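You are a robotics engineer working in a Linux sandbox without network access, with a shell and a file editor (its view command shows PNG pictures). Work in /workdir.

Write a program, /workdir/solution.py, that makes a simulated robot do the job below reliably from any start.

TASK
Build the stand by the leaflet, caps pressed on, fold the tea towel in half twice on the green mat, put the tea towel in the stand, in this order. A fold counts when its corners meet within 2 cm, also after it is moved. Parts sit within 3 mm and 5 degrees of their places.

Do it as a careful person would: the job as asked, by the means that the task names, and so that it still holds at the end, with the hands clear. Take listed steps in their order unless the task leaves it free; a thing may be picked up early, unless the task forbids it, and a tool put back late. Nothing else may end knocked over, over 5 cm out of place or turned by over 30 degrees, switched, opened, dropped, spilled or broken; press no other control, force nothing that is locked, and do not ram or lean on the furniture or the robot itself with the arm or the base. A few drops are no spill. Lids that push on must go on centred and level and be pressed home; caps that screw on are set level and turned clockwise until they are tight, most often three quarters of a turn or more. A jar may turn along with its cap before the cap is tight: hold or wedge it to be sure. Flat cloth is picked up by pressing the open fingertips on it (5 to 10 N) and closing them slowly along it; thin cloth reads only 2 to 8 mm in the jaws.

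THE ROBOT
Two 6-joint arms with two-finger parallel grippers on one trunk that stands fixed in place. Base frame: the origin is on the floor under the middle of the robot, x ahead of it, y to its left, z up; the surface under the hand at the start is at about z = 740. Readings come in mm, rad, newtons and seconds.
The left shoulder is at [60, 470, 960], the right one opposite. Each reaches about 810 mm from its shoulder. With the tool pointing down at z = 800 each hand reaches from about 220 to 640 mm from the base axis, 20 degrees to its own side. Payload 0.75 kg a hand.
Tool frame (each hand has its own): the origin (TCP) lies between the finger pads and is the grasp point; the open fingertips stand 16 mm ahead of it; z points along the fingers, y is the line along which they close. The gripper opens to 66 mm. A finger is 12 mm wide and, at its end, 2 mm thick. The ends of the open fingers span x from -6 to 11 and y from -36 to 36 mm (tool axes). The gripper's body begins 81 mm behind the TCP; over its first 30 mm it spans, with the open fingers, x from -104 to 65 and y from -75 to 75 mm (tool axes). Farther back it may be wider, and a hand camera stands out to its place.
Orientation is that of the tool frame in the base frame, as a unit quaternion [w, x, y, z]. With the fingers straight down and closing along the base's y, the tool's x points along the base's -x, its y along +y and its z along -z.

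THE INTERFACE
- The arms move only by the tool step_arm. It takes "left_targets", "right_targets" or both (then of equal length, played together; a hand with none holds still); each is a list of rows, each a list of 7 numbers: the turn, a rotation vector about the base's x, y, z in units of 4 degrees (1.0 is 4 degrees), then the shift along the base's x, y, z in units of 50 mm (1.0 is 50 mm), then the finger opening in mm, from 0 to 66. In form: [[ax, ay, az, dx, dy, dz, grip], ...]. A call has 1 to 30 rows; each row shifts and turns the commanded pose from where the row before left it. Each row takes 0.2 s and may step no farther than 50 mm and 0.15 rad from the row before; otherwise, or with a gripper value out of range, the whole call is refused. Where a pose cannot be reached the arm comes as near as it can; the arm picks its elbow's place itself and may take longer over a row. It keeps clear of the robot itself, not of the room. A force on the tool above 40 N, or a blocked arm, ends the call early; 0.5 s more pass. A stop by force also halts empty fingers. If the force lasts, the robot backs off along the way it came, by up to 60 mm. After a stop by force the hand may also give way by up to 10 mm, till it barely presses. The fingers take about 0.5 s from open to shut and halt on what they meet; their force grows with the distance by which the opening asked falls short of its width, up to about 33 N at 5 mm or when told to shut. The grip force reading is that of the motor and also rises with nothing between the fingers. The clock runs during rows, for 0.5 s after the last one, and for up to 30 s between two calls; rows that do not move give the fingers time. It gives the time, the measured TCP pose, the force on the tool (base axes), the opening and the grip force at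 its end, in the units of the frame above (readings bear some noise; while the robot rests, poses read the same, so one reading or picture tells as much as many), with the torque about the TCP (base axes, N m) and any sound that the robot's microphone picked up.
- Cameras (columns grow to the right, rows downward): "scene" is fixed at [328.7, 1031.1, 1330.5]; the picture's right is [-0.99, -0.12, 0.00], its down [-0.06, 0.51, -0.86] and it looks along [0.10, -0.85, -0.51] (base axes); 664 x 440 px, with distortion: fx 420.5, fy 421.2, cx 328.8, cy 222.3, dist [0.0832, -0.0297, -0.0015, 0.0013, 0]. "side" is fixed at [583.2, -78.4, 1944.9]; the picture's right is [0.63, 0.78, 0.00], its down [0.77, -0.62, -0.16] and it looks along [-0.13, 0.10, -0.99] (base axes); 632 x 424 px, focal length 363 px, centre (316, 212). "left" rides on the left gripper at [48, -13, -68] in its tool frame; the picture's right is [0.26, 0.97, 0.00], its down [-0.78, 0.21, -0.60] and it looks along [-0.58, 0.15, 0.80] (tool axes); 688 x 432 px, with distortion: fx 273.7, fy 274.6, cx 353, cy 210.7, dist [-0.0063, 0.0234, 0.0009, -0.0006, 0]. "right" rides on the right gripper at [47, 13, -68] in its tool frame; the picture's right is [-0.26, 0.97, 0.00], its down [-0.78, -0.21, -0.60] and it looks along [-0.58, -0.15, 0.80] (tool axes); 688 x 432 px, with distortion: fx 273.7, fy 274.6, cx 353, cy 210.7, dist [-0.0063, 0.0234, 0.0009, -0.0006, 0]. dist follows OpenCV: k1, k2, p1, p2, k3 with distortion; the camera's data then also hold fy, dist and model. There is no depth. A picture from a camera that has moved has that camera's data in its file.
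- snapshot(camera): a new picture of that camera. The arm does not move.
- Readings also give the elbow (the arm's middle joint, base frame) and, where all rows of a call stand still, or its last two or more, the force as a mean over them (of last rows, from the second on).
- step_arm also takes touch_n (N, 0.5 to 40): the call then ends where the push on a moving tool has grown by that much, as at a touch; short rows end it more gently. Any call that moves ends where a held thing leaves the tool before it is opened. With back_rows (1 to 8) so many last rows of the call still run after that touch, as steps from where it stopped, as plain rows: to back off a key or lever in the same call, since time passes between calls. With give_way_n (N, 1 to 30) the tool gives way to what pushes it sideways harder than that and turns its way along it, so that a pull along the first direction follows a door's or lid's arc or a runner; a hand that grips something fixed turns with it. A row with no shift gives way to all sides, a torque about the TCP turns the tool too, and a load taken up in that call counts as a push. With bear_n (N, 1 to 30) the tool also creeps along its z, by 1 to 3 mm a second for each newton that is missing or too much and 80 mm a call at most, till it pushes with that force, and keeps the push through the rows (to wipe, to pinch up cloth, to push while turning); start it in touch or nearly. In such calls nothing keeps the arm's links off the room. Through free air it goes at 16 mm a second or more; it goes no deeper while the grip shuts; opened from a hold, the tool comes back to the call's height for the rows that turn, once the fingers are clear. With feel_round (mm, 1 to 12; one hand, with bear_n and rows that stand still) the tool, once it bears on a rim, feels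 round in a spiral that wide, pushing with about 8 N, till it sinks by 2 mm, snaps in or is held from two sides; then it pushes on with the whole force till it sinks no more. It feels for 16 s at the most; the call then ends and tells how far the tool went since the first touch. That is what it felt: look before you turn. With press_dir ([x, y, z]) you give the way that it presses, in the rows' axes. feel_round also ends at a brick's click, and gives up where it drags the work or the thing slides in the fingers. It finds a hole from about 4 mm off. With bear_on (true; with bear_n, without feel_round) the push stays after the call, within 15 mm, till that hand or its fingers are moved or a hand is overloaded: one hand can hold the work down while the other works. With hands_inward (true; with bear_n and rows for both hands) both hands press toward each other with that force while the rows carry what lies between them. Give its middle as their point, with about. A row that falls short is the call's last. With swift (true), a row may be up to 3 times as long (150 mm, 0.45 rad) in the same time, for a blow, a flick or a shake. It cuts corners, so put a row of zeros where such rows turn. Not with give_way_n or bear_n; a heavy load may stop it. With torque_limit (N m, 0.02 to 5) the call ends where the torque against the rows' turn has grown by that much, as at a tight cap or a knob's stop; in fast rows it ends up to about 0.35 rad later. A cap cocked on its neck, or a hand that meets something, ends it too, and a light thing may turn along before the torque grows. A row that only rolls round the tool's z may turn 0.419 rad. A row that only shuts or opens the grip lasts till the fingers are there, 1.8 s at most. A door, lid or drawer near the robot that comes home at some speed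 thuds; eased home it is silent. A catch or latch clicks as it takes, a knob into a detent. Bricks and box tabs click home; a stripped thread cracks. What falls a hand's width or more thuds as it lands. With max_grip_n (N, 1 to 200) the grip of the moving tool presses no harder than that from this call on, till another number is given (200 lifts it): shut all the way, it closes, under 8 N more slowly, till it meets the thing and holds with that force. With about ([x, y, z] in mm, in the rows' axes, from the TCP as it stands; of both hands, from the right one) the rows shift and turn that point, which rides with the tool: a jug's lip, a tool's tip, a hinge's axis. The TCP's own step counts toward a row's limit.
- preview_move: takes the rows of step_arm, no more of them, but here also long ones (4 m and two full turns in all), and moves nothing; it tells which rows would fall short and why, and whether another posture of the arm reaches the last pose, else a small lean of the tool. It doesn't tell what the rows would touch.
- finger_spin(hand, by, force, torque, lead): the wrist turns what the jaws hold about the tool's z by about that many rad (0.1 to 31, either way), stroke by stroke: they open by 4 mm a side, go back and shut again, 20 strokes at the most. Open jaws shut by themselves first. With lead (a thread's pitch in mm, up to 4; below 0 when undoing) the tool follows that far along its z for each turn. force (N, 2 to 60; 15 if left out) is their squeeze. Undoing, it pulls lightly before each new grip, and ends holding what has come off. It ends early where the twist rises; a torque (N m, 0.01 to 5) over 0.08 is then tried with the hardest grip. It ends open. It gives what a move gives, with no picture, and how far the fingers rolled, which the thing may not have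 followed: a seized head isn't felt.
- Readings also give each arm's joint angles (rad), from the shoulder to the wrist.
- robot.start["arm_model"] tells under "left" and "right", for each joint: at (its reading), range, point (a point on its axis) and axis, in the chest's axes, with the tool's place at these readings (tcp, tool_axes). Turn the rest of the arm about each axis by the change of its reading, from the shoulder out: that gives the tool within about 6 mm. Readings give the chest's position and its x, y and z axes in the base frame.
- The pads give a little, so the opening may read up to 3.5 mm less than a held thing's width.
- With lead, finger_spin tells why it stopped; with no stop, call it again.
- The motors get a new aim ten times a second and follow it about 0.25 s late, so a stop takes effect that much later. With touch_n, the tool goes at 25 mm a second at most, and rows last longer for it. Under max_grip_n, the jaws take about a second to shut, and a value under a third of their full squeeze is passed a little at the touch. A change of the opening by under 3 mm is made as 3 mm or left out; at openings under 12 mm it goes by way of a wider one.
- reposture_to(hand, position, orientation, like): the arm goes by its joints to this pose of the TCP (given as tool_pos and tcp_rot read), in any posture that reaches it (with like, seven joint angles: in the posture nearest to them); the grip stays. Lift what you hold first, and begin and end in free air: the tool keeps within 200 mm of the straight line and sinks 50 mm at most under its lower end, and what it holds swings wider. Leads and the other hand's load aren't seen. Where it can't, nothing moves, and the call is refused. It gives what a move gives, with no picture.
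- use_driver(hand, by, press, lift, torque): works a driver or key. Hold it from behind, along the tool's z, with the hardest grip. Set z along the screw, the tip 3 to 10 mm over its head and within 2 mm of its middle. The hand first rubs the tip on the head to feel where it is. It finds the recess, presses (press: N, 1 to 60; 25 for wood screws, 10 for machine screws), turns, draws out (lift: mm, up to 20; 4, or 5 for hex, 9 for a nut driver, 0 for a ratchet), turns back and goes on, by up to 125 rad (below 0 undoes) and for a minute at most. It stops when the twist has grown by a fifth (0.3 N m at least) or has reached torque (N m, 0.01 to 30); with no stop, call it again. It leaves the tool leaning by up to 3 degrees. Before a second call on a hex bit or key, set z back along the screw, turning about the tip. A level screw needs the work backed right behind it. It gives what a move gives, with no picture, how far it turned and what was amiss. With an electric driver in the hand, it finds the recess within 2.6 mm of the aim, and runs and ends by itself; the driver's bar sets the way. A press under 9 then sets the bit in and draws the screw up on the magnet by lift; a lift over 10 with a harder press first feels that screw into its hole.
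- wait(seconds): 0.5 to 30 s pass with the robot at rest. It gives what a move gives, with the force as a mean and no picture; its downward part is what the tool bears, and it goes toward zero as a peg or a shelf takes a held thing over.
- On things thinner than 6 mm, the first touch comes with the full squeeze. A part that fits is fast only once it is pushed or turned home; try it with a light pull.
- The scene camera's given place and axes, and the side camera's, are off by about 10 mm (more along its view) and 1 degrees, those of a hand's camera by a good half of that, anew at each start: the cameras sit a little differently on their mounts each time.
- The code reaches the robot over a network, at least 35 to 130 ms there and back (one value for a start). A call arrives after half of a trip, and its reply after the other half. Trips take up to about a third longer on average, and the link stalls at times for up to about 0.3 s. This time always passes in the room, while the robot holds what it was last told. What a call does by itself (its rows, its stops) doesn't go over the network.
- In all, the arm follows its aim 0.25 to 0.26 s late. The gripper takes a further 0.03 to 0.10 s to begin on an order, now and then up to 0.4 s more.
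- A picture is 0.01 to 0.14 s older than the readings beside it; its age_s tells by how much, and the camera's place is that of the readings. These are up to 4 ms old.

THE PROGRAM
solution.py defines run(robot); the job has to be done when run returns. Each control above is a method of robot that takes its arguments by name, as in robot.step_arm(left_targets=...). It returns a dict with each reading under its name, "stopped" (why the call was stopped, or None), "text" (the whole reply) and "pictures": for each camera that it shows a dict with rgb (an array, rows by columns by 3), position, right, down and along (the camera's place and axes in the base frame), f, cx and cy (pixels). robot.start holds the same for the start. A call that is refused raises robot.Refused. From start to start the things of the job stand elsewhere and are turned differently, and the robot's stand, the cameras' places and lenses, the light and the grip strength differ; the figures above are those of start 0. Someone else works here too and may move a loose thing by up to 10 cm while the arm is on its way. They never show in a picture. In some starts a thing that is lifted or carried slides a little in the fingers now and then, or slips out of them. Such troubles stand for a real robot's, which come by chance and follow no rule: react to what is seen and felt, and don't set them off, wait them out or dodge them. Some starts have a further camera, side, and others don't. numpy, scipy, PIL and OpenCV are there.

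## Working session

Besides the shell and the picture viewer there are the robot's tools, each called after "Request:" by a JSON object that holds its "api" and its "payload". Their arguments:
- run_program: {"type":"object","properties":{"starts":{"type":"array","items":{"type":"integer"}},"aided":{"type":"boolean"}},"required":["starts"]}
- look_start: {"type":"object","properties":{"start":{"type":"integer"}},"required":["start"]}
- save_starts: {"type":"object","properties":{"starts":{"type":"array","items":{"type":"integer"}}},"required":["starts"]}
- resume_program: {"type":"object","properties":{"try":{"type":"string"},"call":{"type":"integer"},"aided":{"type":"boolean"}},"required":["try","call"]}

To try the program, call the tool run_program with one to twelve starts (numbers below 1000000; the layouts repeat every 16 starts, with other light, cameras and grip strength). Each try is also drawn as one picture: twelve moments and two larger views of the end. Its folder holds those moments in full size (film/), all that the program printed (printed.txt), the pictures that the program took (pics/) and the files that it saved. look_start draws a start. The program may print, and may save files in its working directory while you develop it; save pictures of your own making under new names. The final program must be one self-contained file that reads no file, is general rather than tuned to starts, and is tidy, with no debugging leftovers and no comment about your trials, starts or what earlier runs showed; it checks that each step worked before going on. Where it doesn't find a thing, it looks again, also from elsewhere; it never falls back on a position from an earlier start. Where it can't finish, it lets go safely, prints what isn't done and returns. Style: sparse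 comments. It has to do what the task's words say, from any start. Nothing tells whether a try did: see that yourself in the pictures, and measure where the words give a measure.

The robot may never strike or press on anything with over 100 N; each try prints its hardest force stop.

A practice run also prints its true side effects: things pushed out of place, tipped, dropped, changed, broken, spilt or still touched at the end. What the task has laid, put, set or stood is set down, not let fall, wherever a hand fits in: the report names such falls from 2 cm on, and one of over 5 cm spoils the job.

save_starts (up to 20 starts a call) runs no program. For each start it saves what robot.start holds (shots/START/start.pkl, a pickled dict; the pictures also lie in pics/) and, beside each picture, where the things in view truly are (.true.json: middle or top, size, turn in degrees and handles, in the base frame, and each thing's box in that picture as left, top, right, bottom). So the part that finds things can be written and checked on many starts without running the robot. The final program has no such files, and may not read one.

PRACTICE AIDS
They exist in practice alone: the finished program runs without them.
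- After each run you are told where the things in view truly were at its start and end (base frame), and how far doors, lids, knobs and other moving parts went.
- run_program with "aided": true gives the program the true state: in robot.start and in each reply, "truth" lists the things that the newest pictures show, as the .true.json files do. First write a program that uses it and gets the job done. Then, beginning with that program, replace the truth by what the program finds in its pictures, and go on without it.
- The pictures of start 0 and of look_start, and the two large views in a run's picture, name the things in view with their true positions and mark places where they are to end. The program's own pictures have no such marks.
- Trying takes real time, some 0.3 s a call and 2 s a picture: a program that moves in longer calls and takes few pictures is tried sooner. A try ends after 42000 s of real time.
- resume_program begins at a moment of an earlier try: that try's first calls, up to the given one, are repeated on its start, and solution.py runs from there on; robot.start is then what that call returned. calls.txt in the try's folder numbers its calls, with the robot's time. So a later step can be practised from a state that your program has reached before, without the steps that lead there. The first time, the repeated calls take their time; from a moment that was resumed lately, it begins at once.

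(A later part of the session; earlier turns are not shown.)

```bash
cd /workdir && cat src/c_shot.py src/e_find.py
```

```text
# ---------------------------------------------------------------- pictures

UNSEEN, DARK, RED, TEAL, GREEN, WOOD, PALE = range(7)
CREAM = np.array([1.04, 1.0, 0.89])
FINGER = (np.array([[8.5, 0, 16.5], [8.5, 2.5, 16.5], [-6.5, 0, 16], [-34, 8, -46], [-30, 10, -80],
                    [20, 24, -36], [16, 11, -21], [10, 60, -70]]),
          np.array([[17, 18, -29], [17, 45, -33], [14, 75, -44], [20, 10, -62], [10, 60, -70]]))


class Shot:
    """A picture of a hand camera, with the camera's calibrated pose."""

    def __init__(self, picture, arm):
        self.arm, self.opening = arm, arm.opening
        self.rgb = np.ascontiguousarray(picture['rgb'])
        self.lens = np.array([[picture['f'], 0, picture['cx']], [0, picture.get('fy', picture['f']), picture['cy']], [0, 0, 1]])
        self.dist = np.array(picture.get('dist', np.zeros(5)), float)
        self.read = arm.ik(camera_pose(picture) @ inverse(arm.mount))
        self.locate()
        self.smooth = cv2.GaussianBlur(self.rgb.astype(np.float32), (0, 0), 0.6)
        self.clear = self.beside_fingers()

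    def locate(self):
        self.camera = self.arm.true_camera(self.read)
        self.tool = self.arm.fk(self.read + self.arm.offsets(self.read))

    def beside_fingers(self):
        mask = np.ones(self.rgb.shape[:2], np.uint8)
        for hull, side in itertools.product(FINGER, (-1, 1)):
            local = apply(inverse(self.camera) @ self.tool, (hull + [0, self.opening / 2, 0]) * [1, side, 1])
            pixels = local[:, :2] / np.maximum(local[:, 2:], 2) * np.diag(self.lens)[:2] + self.lens[:2, 2]
            cv2.fillConvexPoly(mask, cv2.convexHull(pixels.round().astype(np.int32)), 0)
        return cv2.erode(mask, np.ones((5, 5)), borderValue=0)

    def cover(self, solids, pose):
        """The pixels that convex solids, each given by points on it, cover at pose."""
        mask = np.zeros_like(self.clear)
        for points in solids:
            points = apply(pose, points)
            ahead = points[(points - self.camera[:3, 3]) @ self.camera[:3, 2] > 10]
            if len(ahead):
                cv2.fillConvexPoly(mask, cv2.convexHull((8 * self.project(ahead)).round().astype(np.int32)), 1, shift=3)
        return mask

    def without(self, solids, pose):
        """The same picture with the pixels of those solids left out."""
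        other = copy.copy(self)
        other.clear = self.clear & (1 - cv2.dilate(self.cover(solids, pose), np.ones((15, 15))))
        other.__dict__.pop('colours', None)
        return other

    def colours(self):
        """The colour class of each pixel."""
        red, green, blue = np.moveaxis(self.smooth * self.arm.tint + 1, -1, 0)
        bright = green > 0.5 * np.percentile(green[self.clear > 0], 95)
        warm = np.log(red / blue)
        classes = np.select(
            [(red > 1.7 * green) & (red > 45), (red < 0.68 * green) & (blue > 0.87 * green) & (green > 30),
             (red < 0.72 * green) & (green > 30), (warm > 0.24) & (red > green) & (red > 60), bright & (red > 0.92 * green)],
            [RED, TEAL, GREEN, WOOD, PALE], DARK)
        return classes.astype(np.uint8) * self.clear

    def colour_at(self, points):
        return lookup(self.colours, self.project(points), cv2.INTER_NEAREST)

    def project(self, points):
        """Pixels of points in the base frame; far outside the picture for points beside or behind it."""
        local = (np.asarray(points, float) - self.camera[:3, 3]) @ self.camera[:3, :3]
        depth = np.maximum(local[..., 2], 1e-3)
        x, y = np.clip(local[..., 0] / depth, -3, 3), np.clip(local[..., 1] / depth, -3, 3)
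        k1, k2, p1, p2, k3 = self.dist
        r2 = np.minimum(x * x + y * y, 3.0)
        radial = 1 + r2 * (k1 + r2 * (k2 + r2 * k3))
        u = x * radial + 2 * p1 * x * y + p2 * (r2 + 2 * x * x)
        v = y * radial + p1 * (r2 + 2 * y * y) + 2 * p2 * x * y
        pixels = np.stack([u * self.lens[0, 0] + self.lens[0, 2], v * self.lens[1, 1] + self.lens[1, 2]], -1)
        return np.where(local[..., 2:] > 1, pixels, -1e4)

    def rays(self, pixels):
        flat = cv2.undistortPoints(np.asarray(pixels, float).reshape(-1, 1, 2), self.lens, self.dist)[:, 0]
        return np.c_[flat, np.ones(len(flat))] @ self.camera[:3, :3].T

    def on_plane(self, pixels, z):
        rays = self.rays(pixels)
        return self.camera[:3, 3] + rays * ((z - self.camera[2, 3]) / np.minimum(rays[:, 2:], -1e-3))


def lookup(image, pixels, smooth=cv2.INTER_LINEAR):
    """Values of an image at pixels of any shape; zero outside it."""
    grid = np.asarray(pixels, np.float32)
    flat = grid if grid.ndim == 3 else grid.reshape(-1, 1, 2)
    return cv2.remap(image, flat, None, smooth).reshape(grid.shape[:-1] + image.shape[2:])


class Chart:
    """A level grid of points, for seeing pictures as from straight above."""

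    def __init__(self, low, high, cell):
        self.low, self.cell = np.array(low[:2], float), cell
        self.x, self.y = np.meshgrid(np.arange(low[0], high[0], cell), np.arange(low[1], high[1], cell))

    def pixels(self, shot, z):
        return shot.project(np.stack([self.x, self.y, np.full_like(self.x, z)], -1))

    def colours(self, shots, z):
        """Colour classes at height z, each from the picture that sees the spot best."""
        classes, best = np.zeros(self.x.shape, np.uint8), np.full(self.x.shape, np.inf)
        for shot in shots:
            x, y, height = shot.camera[:3, 3] - z * UP
            seen = lookup(shot.colours, self.pixels(shot, z), cv2.INTER_NEAREST)
            cost = np.where(seen > 0, ((self.x - x) ** 2 + (self.y - y) ** 2 + height ** 2) / height, np.inf)
            classes, best = np.where(cost < best, seen, classes), np.minimum(cost, best)
        return classes

    def place(self, cells):
        return self.low + self.cell * np.asarray(cells, float)

    def cells(self, points):
        return (np.asarray(points, float)[..., :2] - self.low) / self.cell


# ---------------------------------------------------------------- self-calibration

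CLOTH = TABLE + 1.0
ERROR_SPREAD = np.array([2, 1, 1, 4, 3, 3, 5, 5, 5, 0.5, 0.5, 0.5, 0.03, 0.05, 0.3, 0.3])


def calibration_poses(arm, centre):
    """Views of centre that differ in every joint."""
    poses = []
    for heading, pitch, roll, distance, slant in (
            (0, 0, 0, 250, 18), (-55, 10, 20, 230, 25), (-100, -5, 0, 250, 10), (-20, 30, -25, 190, 10),
            (0, -18, 10, 170, 35), (55, 10, -15, 220, 20), (100, 0, 22, 240, 20), (20, 30, 25, 290, 10),
            (0, 15, 0, 330, 40)):
        axes = tool_pose(centre, arm.natural_heading(centre) + arm.side * rad(heading), rad(pitch), arm.side * rad(roll))
        sight = axes[:3, :3] @ ry(-rad(slant)) @ UP
        pose = shifted(axes, -distance * sight - axes[:3, :3] @ arm.mount[:3, 3])
        pose[2, 3] = max(pose[2, 3], TABLE + 115)
        for _ in range(40):
            if arm.margin(pose) > 0.15:
                poses.append(pose)
                break
            pose = shifted(pose, -10 * toward(arm.natural_heading(pose[:3, 3])))
    return poses


def shared_points(shots, centre):
    """Rays of the spots on the cloth's level that two pictures share: (picture, picture, ray, ray)."""
    chart = Chart(centre[:2] - [230, 290], centre[:2] + [230, 290], 0.8)
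    sift, found = cv2.SIFT_create(900, contrastThreshold=0.02), []
    for shot in shots:
        pixels = chart.pixels(shot, CLOTH)
        grey = cv2.cvtColor(shot.rgb, cv2.COLOR_RGB2GRAY)
        bright = cv2.erode((cv2.blur(grey, (5, 5)) > 0.3 * np.percentile(grey, 90)).astype(np.uint8), np.ones((9, 9)))
        mask = cv2.erode(lookup(bright, pixels, cv2.INTER_NEAREST), np.ones((9, 9)))
        keys, marks = sift.detectAndCompute(lookup(grey, pixels, cv2.INTER_CUBIC), mask)
        spots = chart.place(np.reshape([key.pt for key in keys], (-1, 2)))
        local = apply(inverse(shot.camera), np.c_[spots, np.full(len(spots), CLOTH)])
        found.append((spots, marks, local / local[:, 2:]))
    pairs, chance = [], np.random.default_rng(0)
    for i, j in itertools.combinations(range(len(shots)), 2):
        if min(len(found[i][0]), len(found[j][0])) < 15:
            continue
        near = cv2.BFMatcher().knnMatch(found[i][1], found[j][1], k=2)
        near = np.array([(m.queryIdx, m.trainIdx) for m, n in near if m.distance < 0.75 * n.distance])
        if len(near) < 15:
            continue
        _, good = cv2.findHomography(found[i][0][near[:, 0]], found[j][0][near[:, 1]], cv2.RANSAC, 1.5)
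        if good is not None and good.sum() >= 15:
            pairs += [(i, j, found[i][2][a], found[j][2][b]) for a, b in chance.permutation(near[good[:, 0] > 0])[:40]]
    return pairs


def balance(arm, shots, centre):
    """Takes the towel's cream as the measure of the camera's colour cast."""
    chart = Chart(centre[:2] - 100, centre[:2] + 100, 4.0)
    spots = np.concatenate([lookup(shot.smooth * shot.clear[..., None], chart.pixels(shot, CLOTH)).reshape(-1, 3)
                            for shot in shots if shot.arm is arm])
    spots = spots[(spots[:, 1] > 100) & (spots.max(1) < 245) & (spots[:, 0] > 0.85 * spots[:, 1])]
    if len(spots) > 500:
        arm.tint = (CREAM / np.median(spots / spots[:, 1:2], axis=0)).astype(np.float32)


def calibrate(arms, shots, centre):
    """Fits joint offsets and camera mounts so that all pictures agree; returns the misfit in pixels."""
    pairs = shared_points(shots, centre)
    if len(pairs) < 400:
        return np.inf
    first, second, out, back = (np.array(column) for column in zip(*pairs))

    def misfit(x):
        errors = dict(zip(arms, x.reshape(len(arms), -1)))
        cameras = np.array([shot.arm.true_camera(shot.read, errors[shot.arm]) for shot in shots])
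        rays = np.einsum('nij,nj->ni', cameras[first, :3, :3], out)
        spots = cameras[first, :3, 3] + rays * (CLOTH - cameras[first, 2, 3:]) / rays[:, 2:]
        seen = np.einsum('nji,nj->ni', cameras[second, :3, :3], spots - cameras[second, :3, 3])
        return (shots[0].lens[0, 0] * (seen[:, :2] / seen[:, 2:] - back[:, :2])).ravel()

    x, spread = np.zeros(16 * len(arms)), np.tile(ERROR_SPREAD, len(arms))
    for scale in (20.0, 3.0, 1.0, 0.7):
        weight = 0.15 / np.hypot(1, misfit(x) / scale)
        x = least_squares(lambda x: np.r_[weight * misfit(x), x / spread], x, max_nfev=8).x
    for arm, errors in zip(arms, x.reshape(len(arms), -1)):
        arm.errors = errors
        arm.goal = arm.pose
        say('cal', arm.name, errors)  #dev
    for shot in shots:
        shot.locate()
    for arm in arms:
        balance(arm, shots, centre)
    say('cal pairs', len(pairs), 'misfit', float(np.median(np.abs(misfit(x)))), np.bincount(np.r_[first, second]))  #dev
    return np.median(np.abs(misfit(x)))


# ---------------------------------------------------------------- the parts and how they are found

SLAT_WIDTH, SLAT_HEIGHT, HOLE, HOLE_INSET = 18.0, 11.0, 4.85, 10.0
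BASE, TRAY = TABLE + 12.0, TABLE + 9.0
DOWEL_X, DOWEL_Y, DOWEL, RED_TOP, WOOD_TOP = 130.0, 100.0, 3.95, 55.0, 67.0
CAP_HEIGHT, SIGN_TOP, SLATS_TOP = 19.0, 53.0, 44.0
MAT, TOWEL, STRIP, FOLDED = np.array([[170.0, 240.0], [140.0, 200.0], [70.0, 200.0], [70.0, 100.0]])
HALF_TURN = frame(axes=rz(np.pi))


class Bar:
    """A kind of slat. Its frame lies in the middle of its underside, with x along it."""

    def __init__(self, name, colour, length, sign=()):
        self.name, self.colour, self.length = name, colour, length
        self.span = length - 2 * HOLE_INSET
        self.block = np.array([[-length / 2, -SLAT_WIDTH / 2, 0], [length / 2, SLAT_WIDTH / 2, SLAT_HEIGHT]])
        self.holes = np.array([[side * self.span / 2, 0, SLAT_HEIGHT] for side in (-1, 1)])
        self.shape = Shape([self.block, *sign], rings=[(*hole, HOLE) for hole in self.holes])


LONG, SHORT = Bar('long slat', WOOD, 280.0), Bar('short slat', TEAL, 220.0)
BOARD = Bar('price board', DARK, 220.0, [[[-80, -3.8, SLAT_HEIGHT], [80, 3.8, SIGN_TOP]]])


def discs(*profile):
    return np.concatenate([ring(0, 0, z, radius, np.arange(28) * np.pi / 14)[0] for z, radius in profile])


# The cap's frame lies in its middle, with z toward its head; the stub's lies in the top of a red dowel.
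CAP = [discs((-9.5, 11), (4, 11)), discs((4, 11), (6.5, 12), (8.5, 11.3), (9.5, 9.3))]
STUB = [discs((SLATS_TOP - RED_TOP, DOWEL), (-1, DOWEL), (0, DOWEL - 0.8))]


def stand_shape(screens=()):
    """The stand's frame lies in the middle of the base's top, with x toward the wooden dowels."""
    rods = [(x, y, 0, WOOD_TOP if x > 0 else RED_TOP, DOWEL) for x in (-DOWEL_X, DOWEL_X) for y in (-DOWEL_Y, DOWEL_Y)]
    return Shape([[[-143, -113, -12], [143, 113, 0]]], rods, screens=screens)


def share_of(colour, points, shots):
    """Which share of the points has that colour, going by the pictures that see them."""
    seen = np.array([shot.colour_at(points) for shot in shots])
    return (seen == colour).sum(0).sum(-1) / np.maximum((seen > 0).sum(0).sum(-1), 1)


def best_rectangle(chart, merits, half_x, half_y, band, step):
    """The level pose (height zero) of the rectangle with the most merit just inside it and the least just outside.

    Also gives the share of its outline that the merits bear out.
    """
    reach = int((np.hypot(half_x, half_y) + band) / chart.cell)
    x, y = np.meshgrid(*[np.arange(-reach, reach + 1) * chart.cell] * 2)
    peaks = []
    for turn in rad(np.arange(-90, 90, step)):
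        c, s = np.cos(turn), np.sin(turn)
        out = np.maximum(np.abs(c * x + s * y) - half_x, np.abs(c * y - s * x) - half_y)
        mask = (-np.clip(2 * out / chart.cell, -1, 1) * (np.abs(out) < band)).astype(np.float32)
        merit = cv2.filter2D(merits.astype(np.float32), -1, mask, borderType=cv2.BORDER_CONSTANT) / np.abs(mask).sum()
        peaks.append((merit.max(), turn, chart.place(np.unravel_index(merit.argmax(), merit.shape)[::-1])))
    share, turn, spot = max(peaks, key=lambda peak: peak[0])
    return frame(at_height(spot, 0), rz(turn)), share


def find_holes(shot, chart, z):
    """Dark spots in wood or teal: (colour, place)."""
    holes, turns = [], np.arange(8) * np.pi / 4
    green = lookup(shot.smooth[..., 1] * shot.clear, chart.pixels(shot, z))
    around = np.sort([np.roll(green, (6.8 / chart.cell * toward(turn)[:2]).round().astype(int), (1, 0))
                      for turn in turns], axis=0)
    depth = cv2.GaussianBlur(green, (0, 0), 2.2 / chart.cell) / (around[1:4].mean(0) + 1)
    lowest = (depth == cv2.erode(depth, np.ones((11, 11)))) & (depth < 0.9) & (around[0] > 0)
    for spot in chart.place(np.argwhere(lowest)[:, ::-1]):
        rim = shot.colour_at(ring(*spot, z, 7.0, turns)[0])
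        if shot.colour_at([[*spot, z]])[0] not in (UNSEEN, RED):
            holes += [(colour, at_height(spot, z)) for colour in (WOOD, TEAL) if (rim == colour).sum() >= 5]
    return holes


def slat_guesses(shot, bar, holes):
    """Poses in which the bar might lie, going by two of the holes, or by one and the edges that run from it."""
    eye, line = shot.camera[:3, 3], np.linspace(12, bar.span - 40, 30)[:, None]
    for first, second in itertools.combinations(holes, 2):
        scale = bar.span / norm(second - first)
        middle = eye + scale * ((first + second) / 2 - eye) - SLAT_HEIGHT * UP
        if -8 < middle[2] - TABLE < 35 and share_of(bar.colour, first + line * unit(second - first), [shot]) > 0.6:
            yield frame(middle, rz(bearing(second - first)))
    axes = np.array([rz(turn) for turn in rad(np.arange(0, 360, 0.5))])
    for spot in holes:
        lanes = [spot + line * axes[:, None, :, 0] + side * axes[:, None, :, 1] for side in (-13, -5, 5, 13)]
        shades = [lookup(shot.smooth * shot.clear[..., None], shot.project(lane)) for lane in lanes]
        seen = np.min(shades, axis=(0, 3)) > 0
        steps = [np.minimum(norm(a - b, axis=2) / (norm(a + b, axis=2) + 1), 0.08) for a, b in (shades[:2], shades[2:])]
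        filled = np.minimum(share_of(bar.colour, lanes[1], [shot]), share_of(bar.colour, lanes[2], [shot]))
        best = (filled + (seen * sum(steps)).sum(1) / (seen.sum(1) + 3)).argmax()
        for level in (TABLE, TRAY) if filled[best] > 0.7 else ():
            hole = eye + (spot - eye) * (level + SLAT_HEIGHT - eye[2]) / (spot[2] - eye[2])
            yield frame(hole + bar.span / 2 * axes[best, :, 0] - SLAT_HEIGHT * UP, axes[best])


def find_slats(shots, low, high):
    """The slats that lie flat in a region: (bar, pose, merit), best first. One end may be covered."""
    chart, found = Chart(low, high, 1.0), []
    every = {shot: find_holes(shot, chart, TRAY + 7) for shot in shots}
    marks = {shot: shot.project([spot for _, spot in holes]) for shot, holes in every.items() if holes}
    for shot, holes in every.items():
        for bar in (LONG, SHORT):
            spine, spread = np.linspace(*bar.holes, 30), np.array([2, 2, 2, 0.1, 0.5, 1])
            for guess in slat_guesses(shot, bar, [spot for colour, spot in holes if colour == bar.colour]):
                pose, support = fit(bar.shape, guess, [shot], spread)
                if support > 0.5 and len(shots) > 1:
                    pose, support = fit(bar.shape, pose, shots, spread)
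                colours = np.array([other.colour_at(apply(pose, spine)) for other in shots])
                if support > 0.5 and (colours == bar.colour).any(0).sum() > 10:
                    matched = sum(any(norm(pixels - other.project(hole), axis=1).min() < 4 for other, pixels in marks.items())
                                  for hole in apply(pose, bar.holes))
                    found.append((bar, pose, support * np.sqrt(np.mean(colours.any(0))) * (0.6 + 0.2 * matched)))
    slats = []
    for bar, pose, merit in sorted(found, key=lambda slat: -slat[2]):
        if not any(lies_along(bar, pose, other, 14 if merit > 0.7 else 24) for _, other, _ in slats):
            slats.append((bar, pose, merit))
    return slats


def lies_along(bar, pose, other, within):
    ends = apply(inverse(other) @ pose, bar.holes)
    return abs(ends[:, 1].mean()) < within and abs(ends[:, 0].mean()) < bar.span / 2 and np.ptp(ends[:, 1]) < 50


def find_board(shot, near):
    """The price board standing within reach of a pose, and its merit. Its lettering faces its own y."""
    grey = shot.smooth.max(2)
    dark = (grey < 0.42 * np.percentile(grey[shot.clear > 0], 90)) & (shot.colours == DARK)
    merits = (2.0 * cv2.morphologyEx(dark.astype(np.uint8), cv2.MORPH_CLOSE, np.ones((9, 9))) - 1) * shot.clear
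    chart = Chart(near[:2, 3] - 250, near[:2, 3] + 250, 2.0)
    level = raised(best_rectangle(chart, lookup(merits, chart.pixels(shot, near[2, 3] + 15)), 108, 14, 14, 1.0)[0], near[2, 3])
    options = []
    for across in range(-15, 16, 3):
        pose = search(BOARD.shape, level @ frame([0, across, 0]), [shot], np.array([6, 1.5, 0, 0, 0, 1.5]), 1500)
        options.append(fit(BOARD.shape, pose, [shot], np.array([2, 2, 2, 0.1, 0.3, 1])))
    pose, support = max(options, key=lambda option: (merits * shot.cover(BOARD.shape.corners, option[0])).sum())
    side = np.sign(apply(inverse(pose), shot.camera[:3, 3])[1])
    face = apply(pose, [[x, 3.8 * side, z] for x in range(-70, 70, 2) for z in range(22, 44, 2)])
    shades = lookup(grey, shot.project(face))
    lettered = np.mean(shades > 1.6 * np.percentile(shades, 25)) > 0.06
    say('   board', pose[:3, 3], support, float(np.mean(shades > 1.6 * np.percentile(shades, 25))))  #dev
    filled = merits[shot.cover(BOARD.shape.corners, pose) > 0].mean()
    return pose if lettered == (side > 0) else pose @ HALF_TURN, support * (filled > 0.6)


def squared(held):
    """The pose in the hand that the pads give a bar: midway between them and parallel to them."""
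    along, across = unit(held[:3, 0] * [1, 0, 1]), np.sign(held[1, 1]) * np.array([0, 1, 0])
    return frame(held[:3, 3] * [1, 0, 1], np.c_[along, across, np.cross(along, across)])


def pivoted(held, angle):
    pads = np.array([1.0, 0.0, 11.0])
    return frame(pads, ry(angle)) @ shifted(held, -pads)


def pivot_in_hand(shot, bar, held):
    """How far a held bar has turned between the pads, going by its far hole or the edges of its sign."""
    if bar is BOARD:
        pose, _ = fit(bar.shape, shot.tool @ held, [shot], np.array([0.01, 0.1, 0.01, 0.01, 5, 0.01]))
        say('      pivot', float(deg(turn_of(inverse(shot.tool) @ pose @ inverse(held))[1])), _)  #dev
        return turn_of(inverse(shot.tool) @ pose @ inverse(held))[1]
    angles = rad(np.arange(-10, 10, 0.04))
    lanes = [[-np.sign(held[0, 0]) * (bar.span / 2 + x), np.sign(held[1, 1]) * y, SLAT_HEIGHT]
             for x in range(-9, 10) for y in (-7, -4, -3, -2, -1, 0, 1)]
    pixels = shot.project([apply(shot.tool @ pivoted(held, angle), lanes) for angle in angles])
    colours = lookup(shot.smooth * shot.arm.tint, pixels).reshape(len(angles), 19, -1, 3)
    hole = colours[:, 6:13].mean(1)
    rim = np.minimum(np.minimum(colours[:, :4].mean(1), colours[:, 15:].mean(1)), hole[:, :1])
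    # A finger, which has no colour, may hide a part of the hole.
    depth = (np.maximum(rim - hole, 0)[..., 1] * (np.ptp(rim, axis=2) > 20)).mean(1) / colours[..., 1].max()
    say('      pivot', float(deg(angles[depth.argmax()])), float(depth.max()))  #dev
    return angles[depth.argmax()] if depth.max() > 0.04 else 0.0


def find_stand(shots, mat, level, low, high):
    """The rough pose of the stand, built up to level, and whether its red dowels are where that puts them."""
    chart = Chart(low, high, 3.0)
    colours = chart.colours(shots, BASE + level / 2)
    merits = 1.0 * np.isin(colours, (PALE, TEAL)) - np.isin(colours, (WOOD, GREEN, RED))
    merits = np.where(on_mat(chart, mat, 25), -1, merits)
    pose = raised(best_rectangle(chart, merits, 143, 91 if level else 113, 20, 2.0)[0], BASE)
    shape = stand_shape([[[-139, -109, 0], [139, 109, level]]] if level else ())
    pose = search(shape, pose, shots, np.array([10, 14, 0, 0, 0, 3]), 20000)
    pose, _ = fit(shape, pose, shots, np.array([3, 3, 2, 0.2, 0.2, 1]))
    shafts = [[-DOWEL_X, y, z] for y in (-DOWEL_Y, DOWEL_Y) for z in np.arange(level + 3, RED_TOP, 3)]
    pose = max((pose, pose @ HALF_TURN), key=lambda option: share_of(RED, apply(option, shafts), shots))
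    return pose, share_of(RED, apply(pose, shafts), shots)


def solid_red(red, scale):
    """The parts of a red mask, at scale pixels to the mm, that are as broad as a cap; printed lines are not."""
    _, labels, stats, _ = cv2.connectedComponentsWithStats((~red).astype(np.uint8), connectivity=4)
    filled = (red | (stats[labels, cv2.CC_STAT_AREA] < 80 * scale ** 2)).astype(np.uint8)
    size = int(8 * scale) * 2 + 1
    core = cv2.morphologyEx(filled, cv2.MORPH_OPEN, cv2.getStructuringElement(cv2.MORPH_ELLIPSE, (size, size)))
    return filled & cv2.dilate(core, np.ones((int(scale) * 2 + 1,) * 2))


def find_caps(shots, low, high):
    """Rough places of the red blobs of a cap's size."""
    level, chart, caps = TRAY + 8, Chart(low, high, 1.0), []
    for shot in shots:
        colours = lookup(shot.colours, chart.pixels(shot, level), cv2.INTER_NEAREST)
        _, _, stats, middles = cv2.connectedComponentsWithStats(solid_red(colours == RED, 1.0))
        for area, spot in zip(stats[1:, cv2.CC_STAT_AREA], chart.place(middles[1:])):
            if area < 1400:
                caps.append((norm(spot - shot.camera[:2, 3]), at_height(spot, level)))
    kept = []
    for _, spot in sorted(caps, key=lambda cap: cap[0]):
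        if all(norm(spot - other) > 22 for other in kept):
            kept.append(spot)
    return kept


def red_near(shot, centre, reach):
    return (shot.colours == RED) & (shot.cover([discs((-reach, reach), (reach, reach))], frame(centre)) > 0)


def match(solids, pose, shots, blobs, steps):
    """Moves pose along x, y, z and about z until its outlines best cover the blobs; returns it and the overlap."""
    def overlap(pose):
        masks = [shot.cover(solids, pose) & shot.clear for shot in shots]
        both = sum(cv2.countNonZero(mask & blob) for mask, blob in zip(masks, blobs))
        return both / max(sum(map(cv2.countNonZero, masks + blobs)) - both, 1)

    blobs, best = [blob.astype(np.uint8) for blob in blobs], -1.0
    moves = [move for move in np.r_[np.diag(steps), -np.diag(steps)] if move.any()]
    for share in (1, 0.5, 0.25, 0.1, 0.05):
        for _ in range(12):
            options = [frame(pose[:3, 3] + share * move[:3], rz(rad(share * move[3])) @ pose[:3, :3]) for move in moves]
            score, option = max(((overlap(option), option) for option in [pose] + options), key=lambda pair: pair[0])
            if score <= best:
                break
            best, pose = score, option
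    return pose, best


def cap_pose(shots, spot):
    """The pose of the cap at spot, upright, on its side or on its head, and how well it fits."""
    blobs = [solid_red(red_near(shot, spot, 26), shot.lens[0, 0] / norm(spot - shot.camera[:3, 3])) for shot in shots]
    pose, overlap = match(CAP, frame(spot), shots, blobs, [3, 3, 3, 0])
    options = [match(CAP, frame(pose[:3, 3], axes), shots, blobs, [1, 1, 1, turn])
               for axes, turn in [(rx(np.pi), 0)] + [(rz(rad(turn)) @ ry(rad(86)), 15) for turn in range(0, 360, 60)]]
    other = max(options, key=lambda option: option[1])
    say('   cap', pose[:3, 3], overlap, np.array([option[1] for option in options]))  #dev
    return other if other[1] > overlap + 0.015 else (pose, overlap)


def find_mat(shots):
    chart = Chart((200, -520), (780, 460), 4.0)
    colours = chart.colours(shots, TABLE)
    return raised(best_rectangle(chart, 1.0 * (colours == GREEN) - (colours == WOOD), *MAT, 20, 2.0)[0], CLOTH)


def on_mat(chart, mat, inset):
    return (np.abs(apply(inverse(mat), np.stack([chart.x, chart.y, 0 * chart.x], -1))[..., :2]) < MAT - inset).all(-1)


class ClothView:
    """Tells cloth from what it lies on in some pictures. Poses of cloth are level."""

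    def __init__(self, shots, mat):
        self.shots, self.mat = shots, mat

    def merits(self, chart):
        colours = chart.colours(self.shots, CLOTH)
        cloth = np.isin(colours, (PALE, RED)) | on_mat(chart, self.mat, 6) & np.isin(colours, (WOOD, DARK))
        return np.select([cloth, colours == UNSEEN], [1, 0], -1).astype(np.float32)

    def whole(self, half):
        """The rectangle of cloth with these half sizes, x pointing away from the robot, and how well it fits."""
        chart = Chart((150, -480), (780, 460), 3.0)
        pose, share = best_rectangle(chart, self.merits(chart), *half, 24, 2.0)
        return raised(pose, CLOTH), share

    def corner(self, guess, side, legs, reach, turns=12):
        """The corner near guess, where the edge that x points out of meets the one on the given side, and how clear it is.

        legs are the lengths of the two edges to go by.
        """
        size = max(legs) + 1.5 * reach + 10
        chart, peaks = Chart(guess[:2, 3] - size, guess[:2, 3] + size, 1.0), []
        merits = self.merits(chart)
        x, y = np.meshgrid(*[np.arange(-leg - reach - 6, reach + 7) for leg in legs[::-1]], indexing='ij')
        spots, near = np.stack([x + 0.5, side * (y + 0.5), 0 * x], -1), np.maximum(np.abs(x), np.abs(y)) <= reach
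        for turn in rad(np.arange(-turns, turns + 1, 1.5)):
            pose = guess @ frame(axes=rz(turn))
            seen = lookup(merits, chart.cells(apply(pose, spots - [0.5, side * 0.5, 0])), cv2.INTER_NEAREST)
            shares = []
            for axis, leg in enumerate(legs):
                steps = np.mean([(np.roll(seen, k, axis) > 0) & (np.roll(seen, -1 - k, axis) < 0) for k in range(5)], axis=0)
                total = np.cumsum(steps, 1 - axis)
                shares.append((total - np.roll(total, leg, 1 - axis)) / leg)
            merit = np.sqrt(np.maximum(shares[0] * shares[1], 0)) * near
            peaks.append((merit.max(), pose @ frame(spots.reshape(-1, 3)[merit.argmax()])))
        share, pose = max(peaks, key=lambda peak: peak[0])
        return pose, share
```

```bash
cd /workdir && cat dev/devtools.py dev/e38.py dev/lib.py dev/t41.py dev/t30.py dev/lg.sh; cat dev/ed.py
```

```text
def watch(rig, arm, target, heading, distance, tilt):
    rig.travel(arm, view_pose(arm, target, heading, distance, 10, tilt), opening=66)
    rig.watcher = arm.name

def peek(rig, tag, cams=('scene',)):
    cams = ([rig.watcher] if getattr(rig, 'watcher', None) else []) + list(cams)
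    for c in cams:
        r = rig.robot.snapshot(camera=c); rig.calls += 1
        keep('peek', tag, c, packed(r['pictures'][c]['rgb']))
    rig.truth = r.get('truth')
    for t in rig.truth or []:
        if t['name'] == 'tea towel':
            c = np.array(t['own_corners'])
            f = lambda v: str(np.round(v).astype(int).tolist()).replace(' ', '')
            say('PEEK', rig.calls, tag, f(c), 'gaps', f(c[3] - c[0]), f(c[2] - c[1]), *(['second', f(c[0] - c[1]), f(c[3] - c[2]), 'worst', round(max(norm(a - b) for a in c for b in c))] if norm(c[0] - c[1]) < 100 else []))
            return np.array(t['own_corners'])

def run_number():
    import os
    return int(os.path.basename(os.getcwd()).split('_')[0])

def start_number():
    import os
    return int(os.path.basename(os.getcwd()).split('start')[1].split('_')[0])

def checkpoint(job, tag):
    state = {k: v for k, v in vars(job).items() if k not in ('robot', 'reply', 'left', 'right', 'arms', 'built', 'slats', 'truth')}
    state.update(built=len(job.built), left=vars(job.left), right=vars(job.right))
    pickle.dump(state, open(f'state_{job.calls}.pkl', 'wb')); say('CHECKPOINT', tag, job.calls, 't', job.clock)

def restored(cls, robot, run, call):
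    class R:
        start = pickle.load(open(f'/workdir/shots/{start_number() % 16}/start.pkl', 'rb'))
    job = cls(R); job.robot = robot
    state = pickle.load(open(f'/workdir/runs/{run:03d}_start{start_number()}/state_{call}.pkl', 'rb'))
    for arm in job.arms: vars(arm).update(state.pop(arm.name))
    vars(job).update(state); job.built = LEAFLET[:job.built]
    return job
def run(robot):
    try:
        job = restored(Job, robot, 76, 355)
        for arm in job.arms: job.aim_at(arm, arm.aim)
        job.trials = [(0, 0, 0), (2, 0, 0), (-2, 0, 0), (0, 2, 0), (0, -2, 0), (0, 0, 0.8), (0, 0, -0.8), (0, 0, 0), (3.5, 0, 0), (-3.5, 0, 0), (1.5, 1.5, 0), (-1.5, -1.5, 0), (0, 0, 0)]
        job.work(job.steps()[8:-3])
    except Exception:
        say(traceback.format_exc())
import sys,glob,types,pickle,numpy as np,cv2
sol=types.ModuleType('sol'); sys.modules['sol']=sol
exec(compile(''.join(open(f).read() for f in sorted(glob.glob('/workdir/src/*.py'))),'/workdir/dev/_all.py','exec'),sol.__dict__)
open('/workdir/dev/_all.py','w').write(''.join(open(f).read() for f in sorted(glob.glob('/workdir/src/*.py'))))
from sol import *
np.set_printoptions(precision=2,suppress=True,linewidth=200)
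def start(s): return pickle.load(open(f'/workdir/shots/{s%16}/start.pkl','rb'))
def rundir(r): return glob.glob(f'/workdir/runs/{r}')[0] if '/' not in r else r
def records(r,kind=None):
    out=[]
    with open(rundir(r)+'/log.pkl','rb') as f:
        while True:
            try: e=pickle.load(f)
            except Exception: break
            if kind is None or e[0]==kind:
                un=lambda x: x if x.ndim==3 else cv2.imdecode(x,1)[...,::-1].copy()
                if e[0]=='shot': e[4]['rgb']=un(e[4]['rgb'])
                if e[0]=='peek': e=e[:3]+(un(e[3]),)
                out.append(e)
    return out
_S0=None
_T={}
def tints(r):
    if r not in _T:
        S=shots(r,'cal',False); _T[r]={}
        for h in ('left','right'):
            Q=[s for s in S if s.arm.name==h]
            if Q:
                for s in Q: s.arm=Q[0].arm
                balance(Q[0].arm,Q,np.array([430,0,741.])); _T[r][h]=Q[0].arm.tint
    return _T[r]
PAL=np.array([[0,0,0],[70,70,70],[255,0,0],[0,200,220],[0,130,0],[220,160,60],[255,255,255]],np.uint8)
def shots(r,tag=None,tint=True):
    global _S0
    _S0=_S0 or start(0); out=[]
    E=records(r,'shot'); last={e[3]:e[5] for e in E}
    for _,n,t,h,pic,err,mount,op,truth in E:
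        if not err.any(): err=last[h]
        if tag is not None and not t.startswith(tag): continue
        a=Arm(h,_S0); a.errors=err; a.mount=mount; a.opening=op
        a.tint=[e for e in E if e[3]==h][-1][4]['tint'] if 'tint' in pic else tints(r).get(h,a.tint) if tint else a.tint
        s=Shot(pic,a); s.tag=t; s.n=n; s.truth=truth; out.append(s)
    return out
def grid(ims,fn='/workdir/view/a.png',cols=2,scale=1,labels=None):
    ims=[np.ascontiguousarray(i if i.ndim==3 else np.dstack([i]*3)) for i in ims]
    if scale!=1: ims=[cv2.resize(i,None,fx=scale,fy=scale,interpolation=cv2.INTER_AREA if scale<1 else cv2.INTER_CUBIC) for i in ims]
    H=max(i.shape[0] for i in ims);W=max(i.shape[1] for i in ims)
    out=np.zeros((H*((len(ims)+cols-1)//cols),W*min(cols,len(ims)),3),np.uint8)
    for k,i in enumerate(ims):
        y,x=k//cols*H,k%cols*W; out[y:y+i.shape[0],x:x+i.shape[1]]=i
        if labels: cv2.putText(out,str(labels[k]),(x+3,y+14),0,0.5,(255,255,0),1)
    cv2.imwrite(fn,out[:,:,::-1])
def dots(im,uv,c=(0,255,0),r=1):
    for u in np.reshape(uv,(-1,2)):
        if np.abs(u).max()<3000: cv2.circle(im,(int(round(u[0]*16)),int(round(u[1]*16))),int(r*16),c,-1,cv2.LINE_AA,4)
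def truth_things(s):
    import json
    seen={}
    for f in glob.glob(f'/workdir/shots/{s%16}/pics/*.true.json'):
        for t in json.load(open(f))['things']: seen[(t['name'],tuple(t.get('centre',t.get('top'))))]=t
    return list(seen.values())
def overlay(s,things):
    im=s.rgb.copy()
    for t in things:
        if 'centre' not in t or 'yaw' not in t: continue
        T=frame(t['centre'],rz(rad(t['yaw'])))
        if 'slat' in t['name'] and 'board' not in t['name']:
            L=t['size'][0]/2; dots(im,s.project(apply(T,[[a*L,b*9,5.5] for a in(-1,1) for b in (-1,1)]+[[L-10,0,5.5],[10-L,0,5.5]])),(255,0,255))
        if t['name']=='stand':
            dots(im,s.project(apply(T,[[a*113,b*143,-27.5] for a in(-1,1) for b in (-1,1)]+[[a*100,b*130,z] for a in(-1,1) for b in (-1,1) for z in (-27.5,39.5)])),(0,0,255))
        if t['name']=='dowel cap': dots(im,s.project(apply(T,[[0,0,9.5]])),(0,255,0))
    return im
def peeks(r,cam='scene',box=None): 
    E=[e for e in records(r,'peek') if e[2]==cam]
    return [e[3] if box is None else e[3][box[1]:box[3],box[0]:box[2]] for e in E],[e[1] for e in E]
def draw_fit(im,shape,pose,s):
    c,m,p=edge_profiles(shape,pose,s,4)
    if not len(c): return im
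    o,w=edge_offsets(c,0.8); good=(np.abs(o)<1)&(w>0.4); k=im.shape[1]/s.rgb.shape[1]
    uv=(s.project(apply(pose,p))+0.5)*k-0.5
    dots(im,uv[good],(0,255,0),0.8); dots(im,uv[~good],(255,0,255),0.8); return im
def xyy(p): return np.r_[p[:3,3],deg(bearing(p[:3,0]))]
from lib import *
S=shots(sys.argv[1]); a,b=int(sys.argv[2]),int(sys.argv[3])
Q=[s for s in S if a<=s.n<=b and (len(sys.argv)<5 or s.tag in sys.argv[4].split(','))]
print([(s.tag,s.n) for s in Q])
grid([s.rgb for s in Q[:9]],labels=[s.tag+str(s.n) for s in Q],cols=3 if len(Q)>4 else 2,scale=0.7 if len(Q)>4 else 1)
from lib import *
# scene peeks cropped round the mat, plus hand shots with given tags
r=sys.argv[1]; skip=sys.argv[2].split(',') if len(sys.argv)>2 else []
P,L=peeks(r); g=P[0].astype(int); m=(g[...,1]>1.3*g[...,0])&(g[...,1]>1.15*g[...,2])&(g[...,1]>40); y,x=np.median(np.argwhere(m),0).astype(int)
x=int(np.clip(x,150,P[0].shape[1]-150)); y=int(np.clip(y,150,P[0].shape[0]-80))
ims=[cv2.resize(p[y-150:y+80,x-150:x+150],None,fx=1.25,fy=1.25,interpolation=cv2.INTER_CUBIC) for p,l in zip(P,L) if l not in skip]; lab=[l for l in L if l not in skip]
for s in shots(r,tint=False):
    if len(sys.argv)>3 and s.tag in sys.argv[3].split(','): ims.append(s.rgb[:287,165:540]); lab.append(s.tag+' '+s.arm.name)
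grid(ims,cols=4,labels=lab)
#!/bin/bash
pat=$1; shift
for r in "$@"; do for d in /workdir/runs/${r}*; do echo "== $(basename $d)"; grep -E "$pat|Error|Trouble|STOP" $d/log.txt | cut -c1-200; done; done
def sub(fn, *pairs):
    s=open(fn).read()
    for a,b in pairs:
        assert s.count(a)==1, (fn, a, s.count(a))
        s=s.replace(a,b)
    open(fn,'w').write(s)
def between(fn, a, b, new):
    s=open(fn).read(); i=s.index(a); j=len(s) if b is None else s.index(b,i+1)
    open(fn,'w').write(s[:i]+new+s[j:])
```

```bash
cd /workdir/dev && ./lg.sh "TROUBLE|CHECKPOINT|SOUND|SLID|TOWEL|slide" 079 | cut -c1-170
```

```text
== 079_start22
CHECKPOINT calibrating the hands 40 t 68.6
TOWEL [363.  21. 741.] -10.0 0.66 home [390.    48.33 741.  ]
   slide [-5.13 -3.73 -0.12] [-10.06  -7.     0.01] 263.32
TOWEL [384.  45. 741.] -2.0 0.78 home [390.    48.33 741.  ]
CHECKPOINT making room 91 t 154.4
CHECKPOINT clearing the base 115 t 190.8
CHECKPOINT part 1 of the stand 170 t 296.1
CHECKPOINT part 2 of the stand 221 t 389.5
CHECKPOINT part 3 of the stand 265 t 470.7
CHECKPOINT part 4 of the stand 306 t 550.4
CHECKPOINT part 5 of the stand 354 t 638.1
CHECKPOINT part 6 of the stand 400 t 723.3
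CHECKPOINT part 7 of the stand 442 t 801.4
CHECKPOINT part 8 of the stand 487 t 884.3
CHECKPOINT part 9 of the stand 517 t 938.8
TROUBLE 520 a cap is not where it was | add_cap set_cap pass_cap measure_cap
   SOUND 626 heard: snap
CHECKPOINT cap 1 637 t 1120.2
   SOUND 681 heard: snap
CHECKPOINT cap 2 711 t 1231.8
TOWEL [777.  12. 741.] 6.0 0.34 home [390.    47.98 741.  ]
TROUBLE 727 the towel does not lie open | fold_lengthwise square_towel
TOWEL [252.  54. 741.] 56.0 0.34 home [390.    47.98 741.  ]
TROUBLE 746 the towel does not lie open | fold_lengthwise square_towel
TOWEL [777.  12. 741.] 6.0 0.34 home [390.    47.98 741.  ]
TROUBLE 765 the towel does not lie open | fold_lengthwise square_towel
TOWEL [777.   9. 741.] 6.0 0.34 home [390.    47.98 741.  ]
TROUBLE 783 the towel does not lie open | fold_lengthwise square_towel
== 079_start25
CHECKPOINT calibrating the hands 40 t 65.7
TOWEL [519.  -9. 741.] 2.0 0.81 home [438.   0. 741.]
   slide [0.92 3.26 0.51] [ 2.26 -4.43  0.98] 267.69
TOWEL [444.   0. 741.] 2.0 0.87 home [438.   0. 741.]
CHECKPOINT making room 91 t 149.1
CHECKPOINT clearing the base 114 t 183.0
CHECKPOINT part 1 of the stand 170 t 287.8
CHECKPOINT part 2 of the stand 216 t 371.8
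SLID
CHECKPOINT part 3 of the stand 320 t 557.4
SLID
CHECKPOINT part 4 of the stand 395 t 686.9
CHECKPOINT part 5 of the stand 439 t 767.3
SLID
CHECKPOINT part 6 of the stand 555 t 960.0
CHECKPOINT part 7 of the stand 597 t 1038.4
SLID
CHECKPOINT part 8 of the stand 713 t 1218.6
TROUBLE 723 a price board does not lie in the hand as it should | add take_to_mount
SLID
TROUBLE 774 a price board does not lie in the hand as it should | add take_to_mount
TROUBLE 793 a price board does not lie in the hand as it should | add take_to_mount
SLID
TROUBLE 880 a price board does not lie in the hand as it should | add take_to_mount
== 079_start27
CHECKPOINT calibrating the hands 40 t 66.2
TOWEL [453.   0. 741.] 10.0 0.76 home [390.    38.34 741.  ]
   slide [-0.84  0.45  0.61] [ 6.03 -9.11  0.94] 269.65
TOWEL [399.  33. 741.] 4.0 0.76 home [390.    38.34 741.  ]
CHECKPOINT making room 91 t 149.4
CHECKPOINT clearing the base 122 t 192.8
CHECKPOINT part 1 of the stand 181 t 297.9
TROUBLE 287 a long slat is not where it was | add take_to_mount measure
   STOP out of reach ["left hand out of reach, approached as far as the arm can: row 1 (row 1: the arm can't take that pose from this posture; short by 0.0 mm and 0.052 r
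SLID
SLID
CHECKPOINT part 2 of the stand 425 t 687.1
CHECKPOINT part 3 of the stand 473 t 770.8
CHECKPOINT part 4 of the stand 520 t 852.1
SLID
SLID
CHECKPOINT part 5 of the stand 645 t 1052.0
TROUBLE 650 a long slat is not where it was | add take_to_mount measure
TROUBLE 688 a long slat is not where it was | add pass_slat measure
TROUBLE 726 a long slat is not where it was | add pass_slat measure
TROUBLE 758 no long slat was found | add pass_slat
== 079_start28
CHECKPOINT calibrating the hands 40 t 65.6
TOWEL [477. -45. 741.] -20.0 0.86 home [438. -46. 741.]
   slide [ 6.6   8.39 -0.34] [-7.8   3.18 -1.04] 265.61
TOWEL [438. -42. 741.] -4.0 0.87 home [438. -46. 741.]
CHECKPOINT making room 91 t 148.9
CHECKPOINT clearing the base 113 t 181.8
CHECKPOINT part 1 of the stand 174 t 291.1
SLID
CHECKPOINT part 2 of the stand 251 t 423.8
CHECKPOINT part 3 of the stand 295 t 504.2
CHECKPOINT part 4 of the stand 339 t 583.5
CHECKPOINT part 5 of the stand 384 t 667.0
CHECKPOINT part 6 of the stand 457 t 800.4
CHECKPOINT part 7 of the stand 504 t 884.8
CHECKPOINT part 8 of the stand 582 t 1024.2
SLID
SLID
SLID
CHECKPOINT part 9 of the stand 691 t 1209.0
   SOUND 736 heard: thud, thud, thud, thud
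TROUBLE 740 a cap did not stay on its dowel | add_cap
   SOUND 816 heard: snap
CHECKPOINT cap 1 844 t 1427.5
TROUBLE 855 no cap was found | add_cap set_cap pass_cap
TROUBLE 889 no cap was found | add_cap set_cap pass_cap
TROUBLE 924 no cap was found | add_cap set_cap pass_cap
TROUBLE 959 no cap was found | add_cap set_cap pass_cap
```

```bash
cd /workdir/dev && cat > t50.py <<'EOF'
from lib import *
ims=[];lab=[]
for r in sys.argv[2:]:
    P,L=peeks(r); g=P[0].astype(int); m=(g[...,1]>1.3*g[...,0])&(g[...,1]>1.15*g[...,2])&(g[...,1]>40); y,x=np.median(np.argwhere(m),0).astype(int)
    x=int(np.clip(x,130,P[0].shape[1]-130)); y=int(np.clip(y,90,P[0].shape[0]-80))
    for k in eval(sys.argv[1]):
        if k<len(P): ims.append(cv2.resize(P[k][y-90:y+80,x-130:x+130],None,fx=1.5,fy=1.5,interpolation=cv2.INTER_CUBIC)); lab.append(r[4:]+L[k])
grid(ims,cols=len(eval(sys.argv[1])),labels=lab)
EOF
python3 t50.py "[0,1,2,-1]" 079_start22 079_start27 079_start25 079_start28 && grep PEEK ../runs/079_start22/log.txt | head -5 && grep PEEK ../runs/079_start27/log.txt | head -5; awk '/CHECKPOINT part 9/,/TROUBLE 740/' ../runs/079_start28/log.txt | cut -c1-170
```

```text
PEEK 61 towel [[247,251,741],[213,-147,708],[467,-194,741],[520,204,741]] gaps [273,-47,0] [254,-47,33]
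PEEK 85 towel [[236,254,741],[244,-144,741],[518,-152,741],[513,247,741]] gaps [277,-7,0] [274,-8,0]
PEEK 521 trouble [[236,254,741],[244,-144,741],[518,-152,741],[513,247,741]] gaps [277,-7,0] [274,-8,0]
PEEK 727 towel [[258,226,741],[242,-153,650],[414,-171,741],[485,76,741]] gaps [227,-150,0] [172,-18,91]
PEEK 728 trouble [[258,226,741],[242,-153,650],[414,-171,741],[485,76,741]] gaps [227,-150,0] [172,-18,91]
PEEK 61 towel [[274,176,741],[357,-210,762],[628,-169,741],[547,223,741]] gaps [273,47,0] [271,41,-21]
PEEK 85 towel [[245,225,741],[291,-172,741],[544,-152,741],[521,235,741]] gaps [276,10,0] [253,20,0]
PEEK 288 trouble [[245,225,741],[281,-171,741],[544,-153,741],[521,235,741]] gaps [276,10,0] [263,18,0]
PEEK 651 trouble [[237,206,741],[270,-163,741],[543,-156,741],[509,225,741]] gaps [272,19,0] [273,7,0]
PEEK 689 trouble [[237,206,741],[270,-163,741],[543,-156,741],[509,225,741]] gaps [272,19,0] [273,7,0]
CHECKPOINT part 9 of the stand 691 t 1209.0
   shot 694 left cap t 1213.5 [588.25 223.38 844.33]
   shot 697 left cap t 1217.1 [549.55 266.87 864.96]
   cap [574.63 230.26 759.55] 0.94 [0.9  0.85 0.85 0.86 0.88 0.88 0.86]
CAP [574.63 230.26 759.55] [0. 0. 1.] 0.94
      settle [ 2.67 -1.76  4.39 -0.53 -0.56  0.4 ]
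      settle [-1.24  0.62 -0.65 -0.08  0.27  0.39]
TAKE cap 22.5 [-0.27 -0.35 10.77] [-0.  0.]
   shot 712 right cap t 1243.1 [356.57  10.77 835.1 ]
   shot 715 right cap t 1247.1 [349.28 -42.72 862.61]
   cap [350.55   3.58 748.9 ] 0.92 [0.9  0.84 0.89 0.89 0.86 0.86 0.86]
CAP [350.55   3.58 748.9 ] [0. 0. 1.] 0.92
TAKE cap 21.0 [-2.15 -1.87 10.33] [-0.  0.]
   shot 722 right stub t 1260.3 [ 374.76 -594.69  857.12]
STUB [-0.1  0.5  0. ] 0.91 in hand [ 0.01 -0.05  0.  ] 0.97
      home [ 1.52  0.32  1.19 -0.11] [1 1 1 0 1 1]
      home [ 0.22  0.28 -0.18  0.12] [0 0 0 0 0 0]
   touch [-0.21  0.02 -0.27] [1.  0.  1.8]
   press 3 [-0.22  0.19 -0.6 ] [ 0.11  0.11 -0.01] [ 0.9 -0.4  2.4]
   press 5 [-0.24  0.05 -0.31] [-0.01  0.12 -0.01] [ 1.5 -0.5 10.2]
   press 7 [-0.24  0.05 -0.1 ] [-0.01  0.12 -0.01] [ 0.8  0.1 10.2]
   press 10 [-0.24 -0.04 -0.1 ] [-0.01  0.12 -0.01] [-0.4  0.5 13.8]
   press 14 [-0.65 -0.04 -0.68] [-0.01  0.24 -0.02] [ 0.1  0.6 17.8]
   press 18 [-4.7  -0.02 -5.87] [ 0.63  1.11 -0.13] [ 2.5 -2.7  7.5]
   press 22 [-6.68 -0.35 -6.43] [ 0.51  1.47 -0.15] [-1.2 -2.9 17.6]
   press 2 [-6.78 -0.35 -0.1 ] [ 0.51  1.48 -0.27] [ 1.  -2.6 16.4]
   SOUND 736 heard: thud, thud, thud, thud
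   shot 740 right cap t 1281.2 [ 363.94 -590.31  889.75]
TROUBLE 740 a cap did not stay on its dowel | add_cap
```

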